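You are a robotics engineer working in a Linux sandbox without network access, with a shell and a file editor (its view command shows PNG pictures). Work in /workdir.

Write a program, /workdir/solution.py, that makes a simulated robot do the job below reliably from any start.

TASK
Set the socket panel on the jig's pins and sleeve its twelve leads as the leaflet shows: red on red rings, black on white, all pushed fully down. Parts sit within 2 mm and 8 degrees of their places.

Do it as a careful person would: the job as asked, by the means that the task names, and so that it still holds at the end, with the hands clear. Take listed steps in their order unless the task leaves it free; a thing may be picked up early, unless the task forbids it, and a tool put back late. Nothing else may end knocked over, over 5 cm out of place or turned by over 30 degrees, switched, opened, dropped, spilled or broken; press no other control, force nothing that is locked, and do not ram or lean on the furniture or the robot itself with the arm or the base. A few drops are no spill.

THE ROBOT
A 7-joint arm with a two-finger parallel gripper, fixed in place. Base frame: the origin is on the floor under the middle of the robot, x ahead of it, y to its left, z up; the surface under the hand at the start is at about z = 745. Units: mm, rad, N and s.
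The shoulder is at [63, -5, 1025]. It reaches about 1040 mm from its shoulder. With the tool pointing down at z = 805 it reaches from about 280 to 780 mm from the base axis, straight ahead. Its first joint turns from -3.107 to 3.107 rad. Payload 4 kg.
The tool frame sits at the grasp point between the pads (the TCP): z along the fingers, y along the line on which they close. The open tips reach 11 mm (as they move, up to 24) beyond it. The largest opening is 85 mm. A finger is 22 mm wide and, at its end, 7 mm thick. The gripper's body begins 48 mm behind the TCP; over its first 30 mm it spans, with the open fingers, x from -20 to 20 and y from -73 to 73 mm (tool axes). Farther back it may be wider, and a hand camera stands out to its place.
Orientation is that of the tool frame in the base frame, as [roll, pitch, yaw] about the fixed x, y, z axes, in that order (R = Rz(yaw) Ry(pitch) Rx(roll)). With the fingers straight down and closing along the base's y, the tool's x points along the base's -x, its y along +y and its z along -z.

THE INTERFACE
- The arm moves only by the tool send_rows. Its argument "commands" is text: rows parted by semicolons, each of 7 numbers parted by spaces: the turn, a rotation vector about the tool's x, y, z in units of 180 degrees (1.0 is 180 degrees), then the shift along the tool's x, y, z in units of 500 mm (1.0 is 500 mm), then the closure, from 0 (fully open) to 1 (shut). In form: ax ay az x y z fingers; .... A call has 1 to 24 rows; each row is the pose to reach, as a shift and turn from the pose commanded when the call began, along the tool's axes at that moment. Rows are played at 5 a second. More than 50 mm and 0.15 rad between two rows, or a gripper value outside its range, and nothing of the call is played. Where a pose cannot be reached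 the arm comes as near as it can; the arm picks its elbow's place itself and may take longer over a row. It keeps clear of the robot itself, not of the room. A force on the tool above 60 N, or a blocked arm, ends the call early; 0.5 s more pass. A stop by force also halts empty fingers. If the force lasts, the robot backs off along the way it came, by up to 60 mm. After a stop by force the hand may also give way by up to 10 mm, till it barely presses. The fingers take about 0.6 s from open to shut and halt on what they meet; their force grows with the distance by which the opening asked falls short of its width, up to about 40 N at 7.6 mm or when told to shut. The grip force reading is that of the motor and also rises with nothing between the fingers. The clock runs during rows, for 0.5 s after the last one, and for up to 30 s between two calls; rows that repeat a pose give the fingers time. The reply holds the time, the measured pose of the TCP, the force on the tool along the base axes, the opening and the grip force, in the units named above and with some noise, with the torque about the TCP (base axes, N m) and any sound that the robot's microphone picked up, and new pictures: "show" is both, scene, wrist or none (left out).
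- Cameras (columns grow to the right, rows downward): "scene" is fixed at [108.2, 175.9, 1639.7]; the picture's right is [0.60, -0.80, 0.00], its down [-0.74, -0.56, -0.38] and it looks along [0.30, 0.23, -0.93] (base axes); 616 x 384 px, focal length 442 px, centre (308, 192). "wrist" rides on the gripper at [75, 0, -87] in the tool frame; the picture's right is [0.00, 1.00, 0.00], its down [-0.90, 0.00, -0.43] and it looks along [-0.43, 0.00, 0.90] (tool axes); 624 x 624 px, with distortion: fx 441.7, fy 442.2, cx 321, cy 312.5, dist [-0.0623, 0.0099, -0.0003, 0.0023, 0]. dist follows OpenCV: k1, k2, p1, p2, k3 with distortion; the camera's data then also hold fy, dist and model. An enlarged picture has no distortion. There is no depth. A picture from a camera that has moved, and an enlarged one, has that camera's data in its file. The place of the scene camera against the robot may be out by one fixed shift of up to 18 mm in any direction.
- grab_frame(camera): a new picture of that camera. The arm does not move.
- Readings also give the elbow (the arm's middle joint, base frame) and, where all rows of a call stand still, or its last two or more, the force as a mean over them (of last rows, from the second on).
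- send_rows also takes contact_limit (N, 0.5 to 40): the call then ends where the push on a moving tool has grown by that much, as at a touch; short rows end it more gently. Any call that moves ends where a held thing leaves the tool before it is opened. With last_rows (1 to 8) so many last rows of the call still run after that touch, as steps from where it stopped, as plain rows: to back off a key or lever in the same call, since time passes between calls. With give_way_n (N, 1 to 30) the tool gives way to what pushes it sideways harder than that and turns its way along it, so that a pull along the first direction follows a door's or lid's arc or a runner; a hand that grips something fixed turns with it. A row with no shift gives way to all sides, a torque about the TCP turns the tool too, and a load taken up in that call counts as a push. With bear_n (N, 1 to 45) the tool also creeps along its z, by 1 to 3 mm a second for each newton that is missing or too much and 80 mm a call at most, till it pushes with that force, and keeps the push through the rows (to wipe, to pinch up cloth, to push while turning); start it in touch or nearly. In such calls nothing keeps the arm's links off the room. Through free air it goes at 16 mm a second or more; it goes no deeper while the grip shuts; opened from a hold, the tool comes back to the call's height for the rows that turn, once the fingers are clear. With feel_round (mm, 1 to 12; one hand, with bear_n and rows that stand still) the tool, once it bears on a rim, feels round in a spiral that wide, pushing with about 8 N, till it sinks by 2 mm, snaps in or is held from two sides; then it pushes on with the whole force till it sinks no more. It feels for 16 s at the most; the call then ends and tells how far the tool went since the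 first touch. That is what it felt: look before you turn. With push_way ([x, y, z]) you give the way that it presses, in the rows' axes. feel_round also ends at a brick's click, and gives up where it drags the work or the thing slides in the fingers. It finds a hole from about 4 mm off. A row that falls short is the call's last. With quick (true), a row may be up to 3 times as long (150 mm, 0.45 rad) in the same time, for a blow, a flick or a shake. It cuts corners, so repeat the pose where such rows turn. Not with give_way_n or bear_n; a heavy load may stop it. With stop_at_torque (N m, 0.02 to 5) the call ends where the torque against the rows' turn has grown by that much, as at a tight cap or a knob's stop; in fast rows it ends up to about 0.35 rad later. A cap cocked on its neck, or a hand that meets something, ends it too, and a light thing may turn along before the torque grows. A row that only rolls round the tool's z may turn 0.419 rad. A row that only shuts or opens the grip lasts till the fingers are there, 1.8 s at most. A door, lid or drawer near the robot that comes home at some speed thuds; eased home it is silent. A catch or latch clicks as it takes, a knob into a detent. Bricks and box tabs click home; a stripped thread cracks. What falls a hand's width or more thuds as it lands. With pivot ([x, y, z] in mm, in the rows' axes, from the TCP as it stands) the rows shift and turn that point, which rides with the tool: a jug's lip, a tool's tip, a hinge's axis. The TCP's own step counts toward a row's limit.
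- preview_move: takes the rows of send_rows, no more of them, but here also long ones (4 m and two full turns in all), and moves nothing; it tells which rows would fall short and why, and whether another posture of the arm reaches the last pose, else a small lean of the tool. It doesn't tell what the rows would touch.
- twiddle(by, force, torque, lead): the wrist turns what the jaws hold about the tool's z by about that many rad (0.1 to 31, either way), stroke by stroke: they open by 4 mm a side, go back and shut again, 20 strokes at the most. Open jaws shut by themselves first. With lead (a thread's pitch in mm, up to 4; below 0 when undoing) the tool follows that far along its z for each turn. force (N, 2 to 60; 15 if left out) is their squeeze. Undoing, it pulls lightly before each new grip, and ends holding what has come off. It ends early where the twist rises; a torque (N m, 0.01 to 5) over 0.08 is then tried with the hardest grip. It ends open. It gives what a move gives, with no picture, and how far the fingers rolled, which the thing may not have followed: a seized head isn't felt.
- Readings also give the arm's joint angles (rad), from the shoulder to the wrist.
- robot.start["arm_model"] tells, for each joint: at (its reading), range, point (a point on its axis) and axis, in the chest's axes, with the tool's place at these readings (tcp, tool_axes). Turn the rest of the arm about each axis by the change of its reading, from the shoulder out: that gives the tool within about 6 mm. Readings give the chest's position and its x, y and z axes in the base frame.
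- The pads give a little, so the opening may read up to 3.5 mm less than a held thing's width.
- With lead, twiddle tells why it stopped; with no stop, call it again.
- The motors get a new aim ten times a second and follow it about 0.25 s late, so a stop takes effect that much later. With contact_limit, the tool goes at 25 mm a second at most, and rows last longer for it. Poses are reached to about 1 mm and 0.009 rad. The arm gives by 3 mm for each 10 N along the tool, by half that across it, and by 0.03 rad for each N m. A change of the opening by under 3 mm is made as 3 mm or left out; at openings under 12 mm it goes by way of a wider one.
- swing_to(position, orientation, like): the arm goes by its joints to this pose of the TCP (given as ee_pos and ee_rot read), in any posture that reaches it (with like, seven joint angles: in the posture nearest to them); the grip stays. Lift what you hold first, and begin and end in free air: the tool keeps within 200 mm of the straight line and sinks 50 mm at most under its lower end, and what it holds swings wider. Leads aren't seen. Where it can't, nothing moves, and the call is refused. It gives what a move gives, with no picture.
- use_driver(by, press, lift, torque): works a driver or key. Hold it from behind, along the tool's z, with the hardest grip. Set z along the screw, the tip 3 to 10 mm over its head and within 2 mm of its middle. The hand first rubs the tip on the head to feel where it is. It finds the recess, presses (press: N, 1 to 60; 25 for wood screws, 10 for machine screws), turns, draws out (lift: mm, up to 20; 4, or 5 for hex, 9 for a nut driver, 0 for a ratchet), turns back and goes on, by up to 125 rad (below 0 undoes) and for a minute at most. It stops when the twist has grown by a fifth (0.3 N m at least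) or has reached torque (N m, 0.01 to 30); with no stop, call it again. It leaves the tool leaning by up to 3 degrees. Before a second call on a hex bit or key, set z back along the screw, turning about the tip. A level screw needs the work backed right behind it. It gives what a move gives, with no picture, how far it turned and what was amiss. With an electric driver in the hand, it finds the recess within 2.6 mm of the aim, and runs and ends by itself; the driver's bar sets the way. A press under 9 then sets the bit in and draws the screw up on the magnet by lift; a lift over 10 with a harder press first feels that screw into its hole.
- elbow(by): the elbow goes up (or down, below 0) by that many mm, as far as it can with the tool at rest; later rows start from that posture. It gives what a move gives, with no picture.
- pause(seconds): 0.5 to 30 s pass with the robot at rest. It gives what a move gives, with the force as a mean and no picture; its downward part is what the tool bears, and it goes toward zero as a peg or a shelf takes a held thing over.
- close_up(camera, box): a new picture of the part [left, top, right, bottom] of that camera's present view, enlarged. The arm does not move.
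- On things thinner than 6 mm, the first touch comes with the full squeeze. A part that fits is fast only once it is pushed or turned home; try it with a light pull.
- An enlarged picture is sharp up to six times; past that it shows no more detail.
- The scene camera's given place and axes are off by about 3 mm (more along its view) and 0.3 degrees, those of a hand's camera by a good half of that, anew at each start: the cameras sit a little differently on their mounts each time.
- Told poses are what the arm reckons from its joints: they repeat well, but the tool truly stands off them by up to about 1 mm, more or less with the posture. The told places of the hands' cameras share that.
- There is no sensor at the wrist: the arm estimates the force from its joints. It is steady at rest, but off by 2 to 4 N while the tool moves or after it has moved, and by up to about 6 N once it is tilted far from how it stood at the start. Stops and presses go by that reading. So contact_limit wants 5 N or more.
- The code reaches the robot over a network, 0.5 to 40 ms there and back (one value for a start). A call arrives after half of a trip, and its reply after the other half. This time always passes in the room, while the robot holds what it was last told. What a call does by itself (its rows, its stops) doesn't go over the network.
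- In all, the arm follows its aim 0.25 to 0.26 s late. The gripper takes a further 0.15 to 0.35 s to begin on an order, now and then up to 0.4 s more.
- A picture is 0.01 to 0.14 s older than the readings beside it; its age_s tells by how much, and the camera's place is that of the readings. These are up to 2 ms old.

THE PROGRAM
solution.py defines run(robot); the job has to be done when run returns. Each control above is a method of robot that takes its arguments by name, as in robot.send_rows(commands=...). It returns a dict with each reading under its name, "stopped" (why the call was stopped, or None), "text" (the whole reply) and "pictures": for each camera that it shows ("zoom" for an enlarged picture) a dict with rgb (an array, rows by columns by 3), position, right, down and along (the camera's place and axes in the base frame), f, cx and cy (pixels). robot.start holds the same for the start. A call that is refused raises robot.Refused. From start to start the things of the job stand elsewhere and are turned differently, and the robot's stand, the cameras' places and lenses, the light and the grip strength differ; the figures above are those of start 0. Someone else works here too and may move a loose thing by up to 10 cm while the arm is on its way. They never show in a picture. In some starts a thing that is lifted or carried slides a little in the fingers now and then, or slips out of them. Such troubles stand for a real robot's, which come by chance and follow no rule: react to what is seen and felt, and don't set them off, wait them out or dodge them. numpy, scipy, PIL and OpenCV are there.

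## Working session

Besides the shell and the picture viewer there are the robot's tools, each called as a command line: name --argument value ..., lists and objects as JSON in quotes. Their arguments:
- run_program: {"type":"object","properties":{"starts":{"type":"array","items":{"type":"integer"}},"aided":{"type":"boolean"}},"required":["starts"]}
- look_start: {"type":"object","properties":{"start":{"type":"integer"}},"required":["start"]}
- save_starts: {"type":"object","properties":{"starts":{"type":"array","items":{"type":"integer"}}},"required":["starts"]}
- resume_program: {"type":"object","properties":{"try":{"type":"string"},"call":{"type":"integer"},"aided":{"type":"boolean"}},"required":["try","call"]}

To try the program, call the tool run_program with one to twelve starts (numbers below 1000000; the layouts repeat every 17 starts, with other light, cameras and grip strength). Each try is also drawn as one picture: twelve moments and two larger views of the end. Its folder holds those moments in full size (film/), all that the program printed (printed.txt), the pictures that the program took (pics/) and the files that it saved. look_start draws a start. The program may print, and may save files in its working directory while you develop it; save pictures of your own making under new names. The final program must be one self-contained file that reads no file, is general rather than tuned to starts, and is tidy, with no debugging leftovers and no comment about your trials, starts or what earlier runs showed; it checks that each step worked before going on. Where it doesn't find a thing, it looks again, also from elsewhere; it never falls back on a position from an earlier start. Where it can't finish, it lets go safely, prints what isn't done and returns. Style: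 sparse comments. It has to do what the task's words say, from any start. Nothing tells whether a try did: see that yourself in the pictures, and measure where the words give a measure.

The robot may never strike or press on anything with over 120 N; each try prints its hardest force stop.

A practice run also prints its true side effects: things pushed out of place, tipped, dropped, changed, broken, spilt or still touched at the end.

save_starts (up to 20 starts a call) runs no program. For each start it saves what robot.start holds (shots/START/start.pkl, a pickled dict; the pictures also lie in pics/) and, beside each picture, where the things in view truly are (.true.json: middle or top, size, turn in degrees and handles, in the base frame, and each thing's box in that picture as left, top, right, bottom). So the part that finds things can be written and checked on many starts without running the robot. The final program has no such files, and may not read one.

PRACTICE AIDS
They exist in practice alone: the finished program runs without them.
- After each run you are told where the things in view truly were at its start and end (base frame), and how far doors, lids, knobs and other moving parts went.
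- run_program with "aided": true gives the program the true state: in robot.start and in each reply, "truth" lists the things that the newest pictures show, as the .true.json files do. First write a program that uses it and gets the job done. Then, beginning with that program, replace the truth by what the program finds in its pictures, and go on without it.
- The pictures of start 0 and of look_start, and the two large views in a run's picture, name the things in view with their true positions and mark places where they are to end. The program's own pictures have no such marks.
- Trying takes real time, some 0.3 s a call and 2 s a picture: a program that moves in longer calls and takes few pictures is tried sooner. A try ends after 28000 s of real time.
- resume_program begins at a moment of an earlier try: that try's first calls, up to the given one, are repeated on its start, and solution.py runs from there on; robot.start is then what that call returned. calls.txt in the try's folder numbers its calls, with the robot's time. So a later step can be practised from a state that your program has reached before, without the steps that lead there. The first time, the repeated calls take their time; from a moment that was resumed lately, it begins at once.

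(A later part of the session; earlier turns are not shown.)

```bash
cd /workdir && wc -l src/*.py && cat src/a_head.py src/b_see.py src/c_fit.py
```

```text
   90 src/a_head.py
  124 src/b_see.py
   92 src/c_fit.py
  146 src/d_find.py
  245 src/e_arm.py
  159 src/f_world.py
  177 src/g_plan.py
  552 src/h_job.py
 1585 total
"""Sets the socket panel on the jig's pins and sleeves its twelve leads.

Lengths are in mm. A place is [x, y, z, heading, tilt]. For the hand, heading is the way its x axis
points and tilt leans the fingers towards it; for a thing, they are those of its long axis.
"""
import contextlib
import copy
import functools
import itertools

import cv2
import numpy as np
from scipy.spatial.transform import Rotation

rad = np.radians
UP = np.array([0, 0, 1.0, 0, 0])

TABLE = 745.0
JIG_SIZE, JIG_BASE, JIG_TOP, PIN_TOP = (226, 82), TABLE + 12, TABLE + 25, TABLE + 33
BLOCK_SIZE, BLOCK_X, RIB_SIZE = (18, 50), 87, (144, 4)
PINS = np.array([[-84.5, -12, 0], [84.5, -12, 0]])
PLATES, PLATE_TOP = (((87, 89), 2), ((151, 89), 4)), TABLE + 10
PANEL_SIZE, PANEL_HEIGHT, BOARD = (180, 50), 11.75, 2.7
LEADS = np.array([[x, y, 0.0] for y in (-13, 13) for x in range(-65, 66, 26)])
LEAD_HEIGHT, RING = 23.25, 6.25
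SLEEVE_LENGTH, SLEEVE_RADIUS, RESTING = 20.0, 3.5, 21.1
SLEEVES = {'red': 4, 'black': 8}
LEAFLET_WIDTH, LEAFLET_DEPTH, LEAFLET_HEIGHT, LEAFLET_LEAN = 420, 193, 265, rad(26)
CLUTTER_TOP, HIGH = TABLE + 130, TABLE + 355
OPEN = 85.0
MAST_AZIMUTH = 1.85


class Trouble(Exception):
    """A step did not work."""


def wrap(angle):
    return (angle + np.pi) % (2 * np.pi) - np.pi


def unit(v):
    return v / np.linalg.norm(v, axis=-1, keepdims=True)


def direction(heading):
    return np.array([np.cos(heading), np.sin(heading), 0.0])


def axes(place):
    c, s, ct, st = np.cos(place[3]), np.sin(place[3]), np.cos(place[4]), np.sin(place[4])
    return np.array([[c * ct, -s, -c * st], [s * ct, c, -s * st], [st, 0, ct]])


def tool_axes(place):
    return axes(place) * [1, -1, -1]


def to_world(place, points):
    return np.asarray(points, float) @ axes(place).T + place[:3]


def to_local(place, points):
    return (np.asarray(points, float) - place[:3]) @ axes(place)


def tool_point(place, points):
    return np.asarray(points, float) @ tool_axes(place).T + place[:3]


def hand_at(point, held, heading, tilt):
    """The hand's place that puts the tool point `held` at `point`."""
    place = np.array([0, 0, 0, heading, tilt], float)
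    place[:3] = point - tool_point(place, held)
    return place


def corners(size, centre=(0, 0), z=0.0):
    return np.array([[centre[0] + i * size[0] / 2, centre[1] + j * size[1] / 2, z]
                     for i, j in ((-1, -1), (1, -1), (1, 1), (-1, 1))])


def apart(a, b):
    return float(np.hypot(a[0] - b[0], a[1] - b[1]))


def fingertip(opening):
    """How far the fingertips reach beyond the TCP."""
    return np.sqrt(57.15 ** 2 - (opening / 2 - 6) ** 2) - 33.05


# ---------------------------------------------------------------- pictures

class View:
    """A picture with its camera, and maps of how green, red, brown, black and white it is."""

    def __init__(self, picture, level=None):
        self.centre = np.array(picture['position'], float)
        self.axes = np.array([picture['right'], picture['down'], picture['along']], float)
        self.focal = np.array([picture['f'], picture.get('fy', picture['f'])], float)
        self.middle = np.array([picture['cx'], picture['cy']], float)
        self.dist = np.array(picture.get('dist', np.zeros(5)), float)
        self.rgb = rgb = cv2.GaussianBlur(np.asarray(picture['rgb'], np.float32), (0, 0), 0.6)
        self.size = np.array(rgb.shape[1::-1])
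        r, g, b = cv2.split(rgb)
        top, low = rgb.max(axis=2), rgb.min(axis=2)
        green = (g - np.maximum(r, b)) / (g + 12)
        self.level = level or float(np.median(g[green > 0.15]) if (green > 0.15).mean() > 0.03 else 125)
        self.maps = {
            'green': green,
            'red': np.minimum(r - g, r + b - 2 * g) / (r + 25),
            'brown': np.minimum(r - g, 2.5 * (g - b)) / (r + 25),
            'black': -np.log((top + 3 * (top - low) + 10) / self.level),
            'dark': -top / self.level,
            'white': low / self.level,
            'ring': r / self.level - 2 * green,
        }
        self.free = np.ones(rgb.shape[:2], np.float32)

    def project(self, points):
        v = (np.asarray(points, float) - self.centre) @ self.axes.T
        n = v[..., :2] / np.maximum(v[..., 2:], 1e-3)
        x, y = n[..., 0], n[..., 1]
        k1, k2, p1, p2, _ = self.dist
        r2 = np.minimum(x * x + y * y, 2.0)
        bend = np.stack([2 * p1 * x * y + p2 * (r2 + 2 * x * x), p1 * (r2 + 2 * y * y) + 2 * p2 * x * y], -1)
        return (n * (1 + k1 * r2 + k2 * r2 * r2)[..., None] + bend) * self.focal + self.middle

    def seen_from(self, position, turn):
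        view = copy.copy(self)
        view.centre, view.axes = (self.centre - position) @ turn, self.axes @ turn
        return view

    def scale(self, point):
        return self.focal[0] / ((point - self.centre) @ self.axes[2])

    def at_height(self, point, z):
        """Where the line of sight through a point is at height z."""
        return self.centre + (point - self.centre) * (z - self.centre[2]) / (point[2] - self.centre[2])

    def read(self, image, pixels):
        pixels = np.clip(pixels, -50, 5000).astype(np.float32)
        image = self.maps[image] if isinstance(image, str) else image
        flat = pixels if pixels.ndim == 3 else pixels.reshape(1, -1, 2)
        return cv2.remap(image, flat, None, cv2.INTER_LINEAR).reshape(pixels.shape[:-1] + image.shape[2:])

    def sample(self, image, points):
        return self.read(image, self.project(points))

    def sees(self, points):
        return self.sample(self.free, points) > 0.99

    def hide(self, points, radius):
        for point, pixel in zip(points, self.project(points)):
            if (point - self.centre) @ self.axes[2] > 25 and np.abs(pixel).max() < 3000:
                cv2.circle(self.free, tuple(int(u) for u in pixel), int(radius * self.scale(point) + 1), 0, -1)


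class Grid:
    """Square cells on the table round a point."""

    def __init__(self, centre, half, step):
        self.step, self.n = step, 2 * int(half / step) + 1
        self.origin = np.array(centre[:2], float) - step * (self.n // 2)

    def points(self, z):
        line = np.arange(self.n) * self.step
        x, y = np.meshgrid(self.origin[0] + line, self.origin[1] + line)
        return np.dstack([x, y, np.full_like(x, z)])

    def cells(self, points):
        return (np.asarray(points)[..., :2] - self.origin) / self.step

    def plan(self, views, z, name):
        """A map as seen from above at height z, averaged over the views, and where it is known."""
        points = self.points(z)
        total, count = np.zeros((2, self.n, self.n), np.float32)
        for view in views:
            pixels = view.project(points)
            seen = view.read(view.free, pixels) > 0.99
            total += view.read(name, pixels) * seen
            count += seen
        return total / np.maximum(count, 1), count > 0

    def matches(self, image, template, reach, turns):
        """The best response of a template (a function of local x and y) per cell, and its heading."""
        line = np.arange(-int(reach / self.step), int(reach / self.step) + 1) * self.step
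        x, y = np.meshgrid(line, line)
        best, heading = np.full(image.shape, -np.inf, np.float32), np.zeros(image.shape)
        for turn in turns:
            parts = template(x * np.cos(turn) + y * np.sin(turn), y * np.cos(turn) - x * np.sin(turn))
            means = [cv2.filter2D(image, -1, (part / part.sum()).astype(np.float32)) for part in parts]
            score = means[0] - np.max(means[1:], axis=0)
            heading[score > best] = turn
            best = np.maximum(best, score)
        return best, heading

    def peaks(self, score, heading, z, least, spacing, most):
        score, found = score.copy(), []
        while len(found) < most and score.max() > least:
            j, i = np.unravel_index(score.argmax(), score.shape)
            found.append((np.r_[self.origin + self.step * np.array([i, j]), z, heading[j, i], 0], float(score[j, i])))
            cv2.circle(score, (int(i), int(j)), int(spacing / self.step), -1e3, -1)
        return found


def box(x, y, size, centre=(0, 0), soft=1.0):
    inside = np.minimum(size[0] / 2 - np.abs(x - centre[0]), size[1] / 2 - np.abs(y - centre[1]))
    return np.clip(inside / soft + 0.5, 0, 1)


def ramp(image, low, high):
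    return np.clip((image - low) / (high - low), 0, 1).astype(np.float32)


# ---------------------------------------------------------------- fitting outlines

def segment(a, b, inner, spacing=2.0):
    """Edge samples: each is a point, the edge's direction there, and a point on its inner side."""
    a, b = np.array(a, float), np.array(b, float)
    count = max(2, int(np.linalg.norm(b - a) / spacing))
    points = a + (np.arange(count)[:, None] + 0.5) / count * (b - a)
    return np.stack(np.broadcast_arrays(points, unit(b - a), np.array(inner, float)), 1)


def rectangle(size, centre=(0, 0), z=0.0):
    c = corners(size, centre, z)
    return np.concatenate([segment(c[i - 1], c[i], [*centre, z])[1:-1] for i in range(4)])


def circle(centre, radius, count=32):
    a = np.arange(count) * 2 * np.pi / count
    out = np.c_[np.cos(a), np.sin(a), 0 * a]
    return np.stack(np.broadcast_arrays(centre + radius * out, np.cross([0, 0, 1], out), centre), 1)


def sleeve_outline(eye):
    """The silhouette of a sleeve that lies along x, seen from eye."""
    half, radius = SLEEVE_LENGTH / 2, SLEEVE_RADIUS
    parts = []
    for end in (-1, 1):
        rim = circle(np.array([0, 0, end * (half - 0.15)]), radius - 0.1, 48)[:, :, [2, 0, 1]]
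        sight = eye - rim[:, 0]
        side_seen = (sight * rim[:, 0])[:, 1:].sum(axis=1) > 0
        rim[:, 2] = 0
        parts.append(rim[side_seen != (end * sight[:, 0] > 0)])
    across = max(np.hypot(eye[1], eye[2]), radius)
    for sign in (-1, 1):
        a = np.arctan2(eye[2], eye[1]) + sign * np.arccos(radius / across)
        y, z = radius * np.cos(a), radius * np.sin(a)
        parts.append(segment([1 - half, y, z], [half - 1, y, z], [0, 0, 0], 0.7 * np.linalg.norm(eye) / across))
    return np.concatenate(parts)


def find_edges(view, name, pixels, normals, reach):
    """How far out along each normal the map falls most steeply, and whether there is an edge at all."""
    steps = np.arange(-int(2 * reach) - 3, int(2 * reach) + 4) / 2
    profile = view.read(name, pixels[:, None] + steps[:, None] * normals[:, None])
    fall = (profile[:, :-6] - profile[:, 6:]) * (1 - 0.4 * (steps[3:-3] / reach) ** 2)
    found = steps[3:-3][fall.argmax(axis=1)]
    for _ in range(2):
        window = found[:, None] + np.linspace(-2.5, 2.5, 11)
        colour = view.read(view.rgb, pixels[:, None] + window[..., None] * normals[:, None])
        step = colour[:, 0] - colour[:, -1]
        share = np.einsum('nkc,nc->nk', colour - colour[:, -1:], step) / ((step ** 2).sum(axis=1)[:, None] + 1)
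        found = found + np.clip((share.sum(axis=1) - 5.5) / 2, -1.5, 1.5)
    clear = view.read(view.free, pixels + found[:, None] * normals) > 0.99
    return found, clear & (fall.max(axis=1) > 0.08) & (np.linalg.norm(step, axis=1) > 0.1 * view.level)


def fit(views, outline, name, guess, spread, reaches):
    """Shifts and turns a place, by about `spread` at most, till its outline lies on the views' edges.

    Returns the place and the share of the outline in sight that was found.
    """
    place, spread, swell = np.array(guess, float), np.r_[spread, 0.25], 0.0
    for reach in reaches:
        slopes, misses, widths, in_sight = [], [], [], 0
        for view in views:
            edge = outline(to_local(place, view.centre)) if callable(outline) else outline
            edge = edge[view.sees(to_world(place, edge[:, 0]))] if len(edge) else edge
            if not len(edge):
                continue
            pixels = view.project(to_world(place, edge[:, 0]))
            normals = unit(view.project(to_world(place, edge[:, 0] + 0.05 * edge[:, 1])) - pixels)[:, ::-1] * [1, -1]
            outward = pixels - view.project(to_world(place, edge[:, 2]))
            normals *= np.where((outward * normals).sum(axis=1) < 0, -1, 1)[:, None]
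            width = max(reach * view.scale(to_world(place, edge[:, 0].mean(axis=0))), 1.5)
            found, good = find_edges(view, name, pixels, normals, width)
            moved = [((view.project(to_world(place + 1e-3 * d, edge[:, 0])) - pixels) * normals).sum(axis=1) * 1e3
                     for d in np.eye(5)]
            slopes.append(np.c_[np.transpose(moved), np.ones(len(edge))][good] * spread)
            misses.append(found[good] - swell)
            widths.append(np.full(good.sum(), width))
            in_sight += len(edge)
        if sum(map(len, misses)) < 8:
            return place, 0.0
        slopes, misses, widths = map(np.concatenate, (slopes, misses, widths))
        strayed = np.r_[place - guess, swell] / np.maximum(spread, 1e-9)
        change = np.zeros(6)
        for narrow in (1, 0.5, 0.3, 0.2, 0.2):
            weight = 1 / (1 + ((misses - slopes @ change) / np.maximum(widths * narrow, 0.4)) ** 2) ** 2
            change = np.linalg.solve(slopes.T * weight @ slopes + np.eye(6), slopes.T @ (weight * misses) - strayed)
        place, swell = place + (change * spread)[:5], swell + change[5] * spread[5]
    return place, float((np.abs(misses - slopes @ change) < np.maximum(0.5 * widths, 1.0)).sum() / in_sight)
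```

```bash
cd /workdir && cat src/d_find.py
```

```text
# ---------------------------------------------------------------- finding the things

JIG_OUTLINE = np.concatenate([rectangle(BLOCK_SIZE, (x, 0)) for x in (-BLOCK_X, BLOCK_X)] + [rectangle(RIB_SIZE)])
RINGS_OUTLINE = np.concatenate([circle(lead, RING) for lead in LEADS])
HALF_TURN = np.array([0, 0, 0, np.pi, 0])


def turned_to_dark(views, place, name, sign):
    """The place or its half turn: the one where the pin places stand out more on that map."""
    def contrast(p):
        spots = to_world(p, (PINS[:, None] + corners((2, 2))).reshape(-1, 3))
        return sign * np.mean(np.concatenate([view.sample(name, spots)[view.sees(spots)] for view in views]))
    return max(place, place + HALF_TURN, key=contrast)


def find_jig(views):
    def template(x, y):
        blocks = box(np.abs(x), y, (14, 46), (BLOCK_X, 0), 4)
        return (box(x, y, (220, 76), soft=4) - box(np.abs(x), y, (28, 60), (BLOCK_X, 0), 4),
                box(x, y, (256, 112), soft=4) - box(x, y, (234, 90), soft=4), 0.001 + blocks)
    grid = Grid(np.mean([view.centre for view in views], axis=0), 520, 4)
    brown, _ = grid.plan(views, JIG_BASE, 'brown')
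    score, heading = grid.matches(ramp(brown, 0.06, 0.16), template, 142, rad(np.arange(0, 180, 3)))
    for guess, _ in grid.peaks(score, heading, JIG_TOP, 0.25, 60, 3):
        place, share = fit(views, JIG_OUTLINE, 'white', guess, [8, 8, 2, 0.1, 0], (9, 5, 2, 1))
        if share > 0.6 and any(view.sees(to_world(place, corners((190, 50)))).all() for view in views):
            return turned_to_dark(views, place, 'white', -1)
    return None


def find_plates(views, jig):
    grid = Grid(jig, 480, 3)
    grey = ramp(grid.plan(views, PLATE_TOP, 'white')[0], 0.7, 0.95) * ramp(grid.plan(views, PLATE_TOP, 'green')[0], 0.12, 0.06)
    plates = []
    for size, columns in PLATES:
        def template(x, y):
            rim = box(x, y, np.add(size, 20), soft=3) - box(x, y, np.add(size, 4), soft=3)
            return box(x, y, size, soft=3), rim * (np.abs(x) > size[0] / 2), rim * (np.abs(y) > size[1] / 2)
        score, heading = grid.matches(grey, template, 104, jig[3] + rad(np.arange(-45, 45, 3)))
        for guess, _ in grid.peaks(score, heading, PLATE_TOP, 0.68, 100, 1):
            plates.append((fit(views, rectangle(size), 'white', guess, [4, 4, 0, 0.05, 0], (4, 2, 1))[0], size, columns))
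    return plates


def find_leaflet(views):
    """The middle of the leaflet's foot; it leans back along the place's y."""
    def template(x, y):
        return (box(x, y, (LEAFLET_WIDTH, 20), (0, 10), 4), box(x, y, (LEAFLET_WIDTH, 12), (0, -6), 4),
                box(np.abs(x), y, (20, 12), (LEAFLET_WIDTH / 2 + 10, 6), 4))
    grid = Grid(np.mean([view.centre for view in views], axis=0), 620, 4)
    paper = ramp(grid.plan(views, TABLE, 'white')[0], 0.9, 1.3)
    facing = np.arctan2(grid.origin[1] + 620, grid.origin[0] + 620) - np.pi / 2
    score, heading = grid.matches(paper, template, 236, facing + rad(np.arange(-60, 60, 1.5)))
    foot = segment([-LEAFLET_WIDTH / 2, 0, 0], [LEAFLET_WIDTH / 2, 0, 0], [0, 50, 0], 5)
    for guess, _ in grid.peaks(score, heading, TABLE, 0.6, 100, 1):
        return fit(views, foot, 'white', guess, [4, 4, 0, 0.03, 0], (6, 3))[0]
    return None


def find_panel(views, near, half, z):
    def template(x, y):
        distance = np.min([np.hypot(x - lead[0], y - lead[1]) for lead in LEADS], axis=0)
        rings = np.clip(RING - distance, 0, 1)
        return rings, box(x, y, (170, 50)) * np.clip(distance - RING - 2, 0, 1)
    grid = Grid(near, half, 3)
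    image = ramp(grid.plan(views, z, 'ring')[0], 0.5, 1.2)
    score, heading = grid.matches(image, template, 90, rad(np.arange(0, 180, 3)))
    for guess, _ in grid.peaks(score, heading, z, 0.35, 60, 3):
        place, share = fit(views, RINGS_OUTLINE, 'ring', guess, [4, 4, 3, 0.05, 0], (4, 2, 1, 1))
        if share > 0.5:
            return turned_to_dark(views, place, 'black', 1)
    return None


def sits_on(panel, seat):
    return bool((np.abs(to_local(seat, to_world(panel, PINS)) - PINS) < [3.5, 3.5, 1.8]).all())


def spot_sleeves(view, near, half, z):
    """Sleeves that seem to lie at height z: a list of colour, place and score."""
    def template(x, y):
        return (box(x, y, (18, 5.5), soft=1.5), box(x, y, (18, 2.5), (0, 6.5), 1.5), box(x, y, (18, 2.5), (0, -6.5), 1.5),
                box(np.abs(x), y, (3, 6), (13.5, 0), 1.5))
    grid = Grid(near, half, 1.5)
    found = []
    for colour, knees, levels in (('red', (0.2, 0.42), (0, 1)), ('black', (-0.35, 0.15, 1.0), (0, 1, 2.4))):
        image, known = grid.plan([view], z, colour)
        score, heading = grid.matches(np.interp(image, knees, levels).astype(np.float32), template, 16.5, rad(np.arange(0, 180, 15)))
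        score[cv2.erode(known.astype(np.uint8), np.ones((11, 11), np.uint8)) == 0] = 0
        found += [(colour, place, value) for place, value in grid.peaks(score, heading, z, 0.3, 5, 60)]
    return found


def spot_upright(view, near, half, z):
    """Sleeves that seem to stand on end with their tops at height z, told by the dark bore: as spot_sleeves."""
    def template(x, y):
        return box(x, y, (1.6, 1.6)), *(box(x, y, (1.4, 1.4), 2.7 * direction(a)) for a in np.arange(6) * np.pi / 3)
    grid = Grid(near, half, 0.9)
    (dark, known), (green, _) = grid.plan([view], z, 'dark'), grid.plan([view], z, 'green')
    score, heading = grid.matches(-np.log(0.05 - dark), template, 4.5, [0])
    score[(cv2.erode(known.astype(np.uint8), np.ones((9, 9), np.uint8)) == 0) | (cv2.blur(green, (5, 5)) > 0.1)] = 0
    found = []
    for top, value in grid.peaks(score, heading, z, 0.3, 5, 30):
        colour = 'red' if np.median(view.sample('red', circle(top[:3], 2.5)[:, 0])) > 0.17 else 'black'
        found.append((colour, top + [0, 0, -SLEEVE_LENGTH / 2, 0, np.pi / 2], 0.4 * value))
    return found


def centre_line(place, count=9):
    return to_world(place, np.linspace(-7, 7, count)[:, None] * [1, 0, 0])


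def lies_at(views, place, colour):
    points = to_world(place, [[x, y, 0] for x in range(-7, 8, 2) for y in (-2, -1, 1, 2)])
    seen = [[np.median(view.sample(name, points)[view.sees(points)]) for name in ('red', 'green', 'brown', 'black')]
            for view in views if view.sees(points).mean() > 0.5]
    if not seen:
        return False
    red, green, brown, black = np.median(seen, axis=0)
    return red > 0.3 if colour == 'red' else abs(green) < 0.12 and brown < 0.09 and black > -0.5


def stands_at(view, foot, colour):
    """The top of an upright black sleeve may shine grey, and its side mirrors what it stands on."""
    points = np.concatenate([circle(foot + [0, 0, height], 2.3, 12)[:, 0] for height in (15, 18, 20)])
    red, green, brown, black, dark = (view.sample(name, points) for name in ('red', 'green', 'brown', 'black', 'dark'))
    like = red > 0.2 if colour == 'red' else (red < 0.2) & ((dark > -0.55) | (green < 0.15) & (brown < 0.09) & (black > -0.55))
    return bool(like.mean() > 0.6)


def shows_sleeve(views, place, colour):
    if place[4] < 1:
        return lies_at(views, place, colour)
    return stands_at(views[0], place[:3] - [0, 0, SLEEVE_LENGTH / 2], colour)


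def find_fingers(views):
    """How far the open fingers seem to be from where they are, in views given in the tool's axes."""
    half, tip = OPEN / 2, fingertip(OPEN)
    edges = np.concatenate([segment([-6, half, tip], [5, half, tip], [0, half, 0], 0.5),
                            segment([-11, half, tip - 7], [-11, half, tip - 30], [0, half, 0], 1.0),
                            segment([10.3, half + 1, tip - 1.8], [10.3, half + 5, tip - 1.8], [0, half + 3, 0], 0.2)])
    place, share = fit(views, np.concatenate([edges, edges * [1, -1, 1]]), 'dark', np.zeros(5), [3, 3, 3, 0, 0], (3.5, 2, 1, 0.6))
    return place[:3] if share > 0.4 else None
```

```bash
cd /workdir && cat src/e_arm.py src/f_world.py
```

```text
# ---------------------------------------------------------------- the arm

def shell(x, y, z, spacing):
    """Points on the faces of a box in the tool's axes and of its mirror image."""
    lines = [np.linspace(a, b, int(abs(b - a) / spacing) + 2) for a, b in (x, y, z)]
    points = np.stack(np.meshgrid(*lines), -1).reshape(-1, 3)
    points = points[((points == points.min(axis=0)) | (points == points.max(axis=0))).any(axis=1)]
    return np.r_[points, points * [1, -1, 1]]


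@functools.cache
def finger_points(opening, closed, spacing=1.5):
    """The room that the fingers take while they shut from one opening to another."""
    tip, half = fingertip(closed), opening / 2
    return np.r_[shell((-11, 11), (closed / 2, half + 7), (tip - 37, tip), spacing),
                 shell((-7.2, 7.2), (half + 7, half + 13.5), (tip - 37, fingertip(opening) - 5.2), spacing)]


@functools.cache
def linkage_points(opening):
    tip, half = fingertip(opening), opening / 2
    return np.r_[shell((-13, 13), (half, half + 17), (tip - 45, tip - 37), 5),
                 shell((-13, 13), (half * 0.75, half + 30), (tip - 60, tip - 45), 5),
                 shell((-17, 17), (half * 0.6, 60 + opening / 7), (-66, tip - 62), 5)]


@functools.cache
def hand_points(opening):
    """The whole hand with its cameras, and the wrist."""
    a, z = np.meshgrid(np.linspace(0, 2 * np.pi, 24), np.arange(-80, -350, -15))
    radius = np.where(z > -230, 39, 52)
    camera = shell((0, 24), (0, 12.5), (-26, 0), 12) @ Rotation.from_euler('y', -25, degrees=True).as_matrix().T
    return np.r_[linkage_points(opening)[::5],
                 shell((-20, 20), (0, 64 + opening / 9), (-100, -50), 14),
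                 shell((-53, -30), (0, 17), (-120, -83), 14),
                 shell((30, 82), (0, 46), (-165, -137), 14),
                 shell((30, 80), (0, 12.5), (-137, -98), 14),
                 camera + [68, 0, -92],
                 np.c_[(radius * np.cos(a)).ravel(), (radius * np.sin(a)).ravel(), z.ravel()]]


def line(start, end, step=35.0, turn=0.125):
    change = end - start
    count = max(1, int(np.ceil(max(np.linalg.norm(change[:3]) / step, np.hypot(change[3], change[4]) / turn))))
    return [start + change * (i + 1) / count for i in range(count)]


class Arm:
    """Keeps track of the pose last commanded, which all rows count from."""

    def __init__(self, robot):
        self.robot = robot
        model = robot.start['arm_model']
        points = np.array(model['point']) @ np.array(robot.start['chest axes']) + robot.start['chest position']
        self.shoulder = np.r_[points[0, :2], points[1, 2]]
        self.links = (np.linalg.norm(points[3] - points[1]), np.linalg.norm(points[5] - points[3]),
                      np.linalg.norm(np.subtract(model['tcp'], model['point'][5])))
        self.low, self.high = np.array(model['range']).T
        self.opening, self.level, self.calibrated = OPEN, None, False
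        self.note(robot.start)
        self.aim, self.aim_axes = self.place, self.axes
        self.lens = View(robot.start['pictures']['wrist']).seen_from(self.position, self.axes)

    def note(self, reply):
        self.reply, self.width, self.joints = reply, reply['width'], np.array(reply['joint angles'])
        self.position = np.array(reply['ee_pos'], float)
        self.axes = turn = Rotation.from_euler('xyz', reply['ee_rot']).as_matrix()
        self.place = np.r_[self.position, np.arctan2(turn[0, 1], -turn[1, 1]), np.arctan2(turn[2, 0], -turn[2, 2])]

    def mend_aim(self):
        """In free air, draws the kept pose towards the readings; it drifts a little with each stop."""
        drift = Rotation.from_matrix(self.aim_axes.T @ self.axes).as_rotvec()
        self.aim_axes = self.aim_axes @ Rotation.from_rotvec(0.3 * drift).as_matrix()
        self.aim = self.aim + 0.3 * np.r_[self.position - self.aim[:3], 0, 0]

    def where(self, points):
        return np.asarray(points, float) @ self.axes.T + self.position

    def azimuth(self, place):
        return np.arctan2(place[1] - self.shoulder[1], place[0] - self.shoulder[0])

    def posture(self, place):
        """Joint angles for a place with the elbow up, and how far they are from the joints' ends."""
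        upper, fore, hand = self.links
        turn = tool_axes(place)
        wrist = place[:3] - hand * turn[:, 2] - self.shoulder
        span = np.linalg.norm(wrist)
        if not abs(upper - fore) < span < upper + fore:
            return None, -1.0
        bend = np.arccos((span ** 2 - upper ** 2 - fore ** 2) / (2 * upper * fore))
        lean = np.arccos((span ** 2 + upper ** 2 - fore ** 2) / (2 * span * upper))
        side = unit(np.cross([0, 0, 1], wrist))
        swivel = np.linspace(-0.45, 0.45, 7)[:, None]
        z = np.cos(lean) * unit(wrist) + np.sin(lean) * (np.cos(swivel) * np.cross(unit(wrist), side) + np.sin(swivel) * side)
        y = unit(np.cross(z, wrist))
        arm = Rotation.from_matrix(np.stack([np.cross(y, z), y, z], axis=2))
        rest = (arm * Rotation.from_rotvec([0, bend, 0])).inv() * Rotation.from_matrix(turn * [-1, -1, 1])
        a, b = arm.as_euler('ZYZ'), rest.as_euler('ZYZ')
        angles = np.c_[a[:, :2], -a[:, 2], np.full(len(a), bend), -b[:, 0], b[:, 1], -b[:, 2]]
        room = np.minimum(np.minimum(angles - self.low, self.high - angles).min(axis=1), angles[:, 5] - 0.1)
        room = np.minimum(room, min(bend - 0.25, MAST_AZIMUTH - np.arctan2(wrist[1], wrist[0])))
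        best = np.argmax(np.minimum(room, 0.4) - 0.2 * np.abs(swivel[:, 0]))
        return angles[best], float(room[best])

    def unwrapped(self, goal):
        """The goal, with a heading that is reached from here without passing the end of the last joint."""
        def wound(place, joint):
            return self.azimuth(place) + joint + wrap(place[3] - self.azimuth(place) - joint)
        goal = np.array(goal, float)
        angles, _ = self.posture(goal)
        turn = wound(goal, 0 if angles is None else angles[6]) - wound(self.aim, self.joints[6])
        goal[3] = self.aim[3] + (wrap(turn) if abs(wrap(turn)) < 0.1 else turn)
        return goal

    def commands(self, places):
        rows, turn = [], np.zeros(3)
        for place in places:
            short = Rotation.from_matrix(self.aim_axes.T @ tool_axes(place)).as_rotvec() / np.pi
            long = short * (1 - 2 / max(np.linalg.norm(short), 1e-6))
            turn = long if np.linalg.norm(turn) > 0.5 and long @ turn > short @ turn else short
            shift = (place[:3] - self.aim[:3]) @ self.aim_axes / 500
            rows.append(' '.join(f'{v:.6f}' for v in (*turn, *shift, 1 - self.opening / OPEN)))
        return '; '.join(rows)

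    def can_follow(self, places):
        some = [places[i] for i in sorted(set(np.linspace(0, len(places) - 1, 24).round().astype(int)))]
        return not self.robot.preview_move(commands=self.commands(some)).get('would fall short')

    def play(self, places, **options):
        """Follows the places; returns False where a touch ended that."""
        for i in range(0, len(places), 22):
            part = places[i:i + 22]
            self.note(self.robot.send_rows(commands=self.commands(part), **options))
            short = 'out of reach' in self.reply['text']
            if short or (self.reply['stopped'] and not options):
                self.aim, self.aim_axes = self.place, self.axes
                raise Trouble('the arm fell short' if short else f"the arm was stopped: {self.reply['stopped']}")
            way = part[-1] - self.aim
            way[3] = wrap(way[3])
            if self.reply['stopped'] and way[:3].any():
                self.aim = self.aim + way * ((self.position - self.aim[:3]) @ way[:3]) / (way[:3] @ way[:3])
            else:
                self.aim = part[-1].copy()
            self.aim_axes = tool_axes(self.aim)
            if self.reply['stopped']:
                return False
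        return True

    def move(self, goal, step=35.0):
        places = line(self.aim, self.unwrapped(goal), step)
        self.play(places + places[-1:] * 2)

    def feel(self, goal, step=1.5, limit=6.0):
        """Moves slowly down to goal; returns whether something was touched on the way."""
        error = self.position - self.aim[:3]
        free = self.play(line(self.aim, self.unwrapped(goal), step), contact_limit=limit)
        return not free or (self.position - self.aim[:3] - error)[2] > 3

    def lower(self, goal, point, free, feeling=()):
        """Comes down on goal by way of some heights, each step making up for the last one's error at a tool point.

        Returns how high above its goal that point is at the end, and whether something was touched.
        """
        def above():
            return (self.where(point) - tool_point(goal, point))[2]
        bias, touched, doubted = np.zeros(5), False, False
        for height in (*free, *feeling):
            wanted = goal + UP * height
            if height in free:
                touched = not self.play(line(self.aim, self.unwrapped(wanted + bias), 5) + [wanted + bias] * 2, contact_limit=15)
            else:
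                touched = self.feel(wanted + bias)
                if touched and above() > 1.5 and not doubted:  # the force reading also jumps where a joint reverses
                    touched, doubted = self.feel(wanted + bias), True
            if touched:
                break
            bias[:3] += tool_point(wanted, point) - self.where(point)
            bias[3:] += wrap(wanted - self.place)[3:]
        return above(), touched

    def rise(self, height, step=15.0):
        self.move(self.aim + UP * height, step)

    def swing(self, goal):
        angles = Rotation.from_matrix(tool_axes(goal)).as_euler('xyz')
        try:
            self.note(self.robot.swing_to(position=goal[:3].tolist(), orientation=angles.tolist(),
                                          like=self.posture(goal)[0].tolist()))
        except self.robot.Refused:
            return
        self.aim, self.aim_axes = self.place, self.axes

    def raise_elbow(self):
        wanted, _ = self.posture(self.aim)
        if wanted is not None and self.joints[1] > 0 and abs(self.joints[2] - wanted[2]) > 0.6:
            self.note(self.robot.elbow(by=300))

    def folded(self):
        return self.joints[1] < 0 or self.joints[5] < 0

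    def unfold(self):
        """Swings a shoulder or wrist that is bent backwards round, high above the table."""
        self.rise(max(0, HIGH + 20 - self.aim[2]), 35)
        for azimuth, radius in itertools.product(self.azimuth(self.aim) + np.array([0, 0.3, -0.3]), (500, 420, 340)):
            if self.folded():
                self.swing(np.r_[self.shoulder[:2] + radius * direction(azimuth)[:2], HIGH + 20, azimuth, 0])

    def grip(self, opening):
        if opening != self.opening:
            self.opening = opening
            self.play([self.aim] * 3)

    def mounted(self, view):
        """Places a view by the tool's own reading, so that what is seen and where the hand goes agree."""
        view.centre, view.axes = self.where(self.lens.centre), self.lens.axes @ self.axes.T
        return view

    def view(self, picture):
        view = self.mounted(View(picture, self.level))
        opening = max(0, round(self.width))
        view.hide(self.where(finger_points(opening, opening, 3)), 1.6)
        view.hide(self.where(np.r_[linkage_points(opening), shell((0, 19), (0, 32), (-60, -56), 4)]), 3)
        return view

    def look(self):
        picture = self.robot.grab_frame(camera='wrist')['pictures']['wrist']
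        if not self.calibrated and self.width > OPEN - 1:
            self.calibrate(View(picture))
        return self.view(picture)

    def zoom(self, point, across):
        """An enlarged picture that spans about so many mm round a point."""
        lens = self.mounted(copy.copy(self.lens))
        half = np.clip(across / 2 * lens.scale(point), 52, lens.size.min() / 2)
        middle = np.clip(lens.project(point), half, lens.size - half)
        frame = [int(v) for v in (*(middle - half), *(middle + half))]
        return self.view(self.robot.close_up(camera='wrist', box=frame)['pictures']['zoom'])

    def calibrate(self, view):
        """Takes the light level from a view of the table, and the camera's true place from the open fingers in it."""
        view.centre, view.axes, self.level = self.lens.centre, self.lens.axes, view.level
        offset = find_fingers([view])
        if offset is not None:
            self.lens.centre, self.calibrated = self.lens.centre - offset, True

# ---------------------------------------------------------------- what stands on the table

class Sleeve:
    def __init__(self, colour, place):
        self.colour, self.place, self.upright = colour, place, place[4] > 1
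        self.inspected, self.failed, self.tries = False, [], 0


class World:
    """The things seen so far, as columns that stand on the table."""

    def __init__(self):
        self.jig = self.panel = self.leaflet = self.grid = None
        self.plates, self.sleeves, self.sleeved = [], [], set()

    def leads(self):
        return to_world(self.panel, LEADS)

    def floors(self):
        """What a sleeve can lie on, highest first: place, size and top."""
        floors = [(self.jig, JIG_SIZE, JIG_BASE)] + [(place, size, PLATE_TOP) for place, size, _ in self.plates]
        if self.panel is not None:
            floors.append((self.panel, PANEL_SIZE, self.panel[2]))
        return sorted(floors, key=lambda floor: -floor[2])

    def floor(self, point, margin=0.0):
        for place, size, top in self.floors():
            if (np.abs(to_local(place, point[:3])[:2]) < np.divide(size, 2) + margin).all():
                return top
        return TABLE

    def columns(self, without=None):
        """Rows of x, y, heading, half length, half width and top."""
        rows = []

        def add(place, spots, size, top):
            for x, y, _ in (to_world(place, [*spot[:2], 0]) for spot in spots):
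                rows.append((x, y, place[3], size[0] / 2, size[1] / 2, top))
        add(self.jig, [(0, 0)], JIG_SIZE, JIG_BASE)
        add(self.jig, [(-BLOCK_X, 0), (BLOCK_X, 0)], BLOCK_SIZE, JIG_TOP)
        add(self.jig, [(0, 0)], RIB_SIZE, JIG_TOP)
        add(self.jig, PINS, (4.5, 4.5), PIN_TOP)
        for place, size, count in self.plates:
            add(place, [(0, 0)], size, PLATE_TOP)
            add(place, [(32 * (i + 0.5 - count / 2), y) for i in range(count) for y in (-18, 18)], (2, 2), PLATE_TOP + 7)
        if self.panel is not None and without is not self.panel:
            add(self.panel, [(0, 0)], PANEL_SIZE, self.panel[2])
            add(self.panel, LEADS, (2, 2), self.panel[2] + LEAD_HEIGHT)
            add(self.panel, LEADS[list(self.sleeved)], (7, 7), self.panel[2] + RESTING)
        for sleeve in self.sleeves:
            length, height = (2 * SLEEVE_RADIUS, SLEEVE_LENGTH)[::1 if sleeve.upright else -1]
            if sleeve is not without:
                add(sleeve.place, [(0, 0)], (length, 2 * SLEEVE_RADIUS), sleeve.place[2] + height / 2)
        return np.array(rows)

    def leaflet_gap(self, points):
        if self.leaflet is None:
            return np.full(points.shape[:-1], np.inf)
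        x, y, z = np.moveaxis(to_local(self.leaflet, points), -1, 0)
        return np.max([np.abs(x) - LEAFLET_WIDTH / 2, z * np.sin(LEAFLET_LEAN) - y * np.cos(LEAFLET_LEAN),
                       y - LEAFLET_DEPTH, z - LEAFLET_HEIGHT], axis=0)

    def tall_gap(self, points):
        """How far points are from the leaflet and from things that are not part of the job."""
        i, j = np.clip(self.grid.cells(points).round().astype(int), 0, self.grid.n - 1).T
        return min(self.leaflet_gap(points).min(), np.maximum(self.to_clutter[j, i], points[:, 2] - CLUTTER_TOP).min())

    def map_clutter(self, views):
        """Marks what covers the table in every view and is none of the known things."""
        self.grid = grid = Grid(self.jig, 700, 5)
        points = grid.points(TABLE)
        green, seen = np.zeros((2, grid.n, grid.n), bool)
        for view in views:
            visible = view.sees(points) & ~self.behind_leaflet(view, points)
            green |= visible & (view.sample('green', points) > 0.07)
            seen |= visible
        table = np.zeros(green.shape, np.uint8)
        cv2.fillConvexPoly(table, cv2.convexHull(cv2.findNonZero(opened(green, 5))), 1)
        known = np.zeros(green.shape, np.uint8)
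        for place, size, _ in self.floors():
            cv2.fillConvexPoly(known, grid.cells(to_world(place, corners(np.add(size, 40)))).round().astype(np.int32), 1)
        clutter = opened(seen & ~green & (known == 0) & (cv2.erode(table, np.ones((5, 5), np.uint8)) > 0), 5)
        self.to_clutter = cv2.distanceTransform(1 - clutter, cv2.DIST_L2, 5) * grid.step - 15
        self.to_edge = cv2.distanceTransform(table, cv2.DIST_L2, 5) * grid.step

    def behind_leaflet(self, view, points):
        steps = np.linspace(0, 0.8, 17).reshape(-1, *[1] * points.ndim)
        return self.leaflet_gap(points + steps * (view.centre - points)).min(axis=0) < 4

    def behind_sleeved(self, view, point):
        return any(apart(view.at_height(point, self.panel[2] + height), self.leads()[i]) < 5
                   for i in self.sleeved for height in (0, 5, 10, 15, 20))

    def on_table(self, point, margin):
        i, j = np.clip(self.grid.cells(point).round().astype(int), 0, self.grid.n - 1)
        return self.to_edge[j, i] > margin and self.to_clutter[j, i] > 0


def opened(mask, size):
    return cv2.morphologyEx(mask.astype(np.uint8), cv2.MORPH_OPEN, np.ones((size, size), np.uint8))


def gap(columns, points, most=25.0):
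    """How far the nearest point is from the columns; below zero where one is inside."""
    points = points[points[:, 2] < columns[:, 5].max(initial=0) + most]
    if not len(points):
        return most
    low, high = points.min(axis=0), points.max(axis=0)
    reach = np.hypot(columns[:, 3], columns[:, 4])[:, None] + most
    near = (columns[:, :2] + reach > low[:2]).all(axis=1) & (columns[:, :2] - reach < high[:2]).all(axis=1)
    x, y, heading, length, width, top = columns[near & (columns[:, 5] + most > low[2])].T[:, :, None]
    dx, dy = points[:, 0] - x, points[:, 1] - y
    out = np.array([np.abs(dx * np.cos(heading) + dy * np.sin(heading)) - length,
                    np.abs(dy * np.cos(heading) - dx * np.sin(heading)) - width, points[:, 2] - top])
    distance = np.linalg.norm(np.maximum(out, 0), axis=0) + np.minimum(out.max(axis=0), 0)
    return float(distance.min(initial=most))


def settle_sleeve(views, world, colour, guess):
    """Fits a sleeve that the first view shows at guess, trying each thing that it may lie or stand on."""
    best, best_share = None, 0.0
    bore_seen = guess[4] > 1
    poses = (SLEEVE_RADIUS, 0, 1.0), (SLEEVE_LENGTH / 2, np.pi / 2, 1.4 if bore_seen else 0.7)
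    for (height, tilt, trust), top in itertools.product(poses, {TABLE, *(floor[2] for floor in world.floors())}):
        place = np.r_[views[0].at_height(guess[:3], top + height), guess[3], tilt]
        if trust > best_share and top in (world.floor(place, 4), world.floor(place, -4)):
            place, share = fit(views, sleeve_outline, colour, place, [3, 3, 0, 0.3, 0], (4, 2.5, 1.5, 1))
            if top != world.floor(place, 2) or any(world.floor(point) > top for point in centre_line(place)):
                share *= 0.7
            if share * trust > best_share:
                best, best_share = place, share * trust
    return best, best_share


def find_sleeves(views, world):
    """The loose sleeves, the clearest first."""
    def is_new(line):
        return all(np.linalg.norm((line[:, None] - centre_line(other.place))[..., :2], axis=2).min() > 4.5
                   for other in sleeves)

    def has_room(place):
        higher = columns[columns[:, 5] > place[2] + SLEEVE_RADIUS + 0.5]
        return np.median([gap(higher, point[None]) for point in centre_line(place)]) > 1.2
    spotted, sleeves, columns = [], [], world.columns()
    for view in views:
        middle = view.at_height(view.centre + view.axes[2], TABLE)
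        half = view.centre[2] - TABLE
        for colour, guess, score in (spot_sleeves(view, middle, half, TABLE + SLEEVE_RADIUS)
                                     + spot_upright(view, middle, half, TABLE + SLEEVE_LENGTH)):
            if world.on_table(guess, 0) and not world.behind_leaflet(view, guess[:3]) and not world.behind_sleeved(view, guess[:3]):
                spotted.append((score * unit(view.centre - guess[:3])[2], colour, guess, view))
    for score, colour, guess, view in sorted(spotted, key=lambda spot: -spot[0]):
        if is_new(guess[None, :3]) and shows_sleeve([view], guess, colour):
            near = [view] + [other for other in views if other is not view and unit(other.centre - guess[:3])[2] > 0.7]
            place, share = settle_sleeve(near, world, colour, guess)
            if share > 0.5 and is_new(centre_line(place)) and shows_sleeve(near, place, colour) and has_room(place):
                sleeves.append(Sleeve(colour, place))
    return sleeves
```

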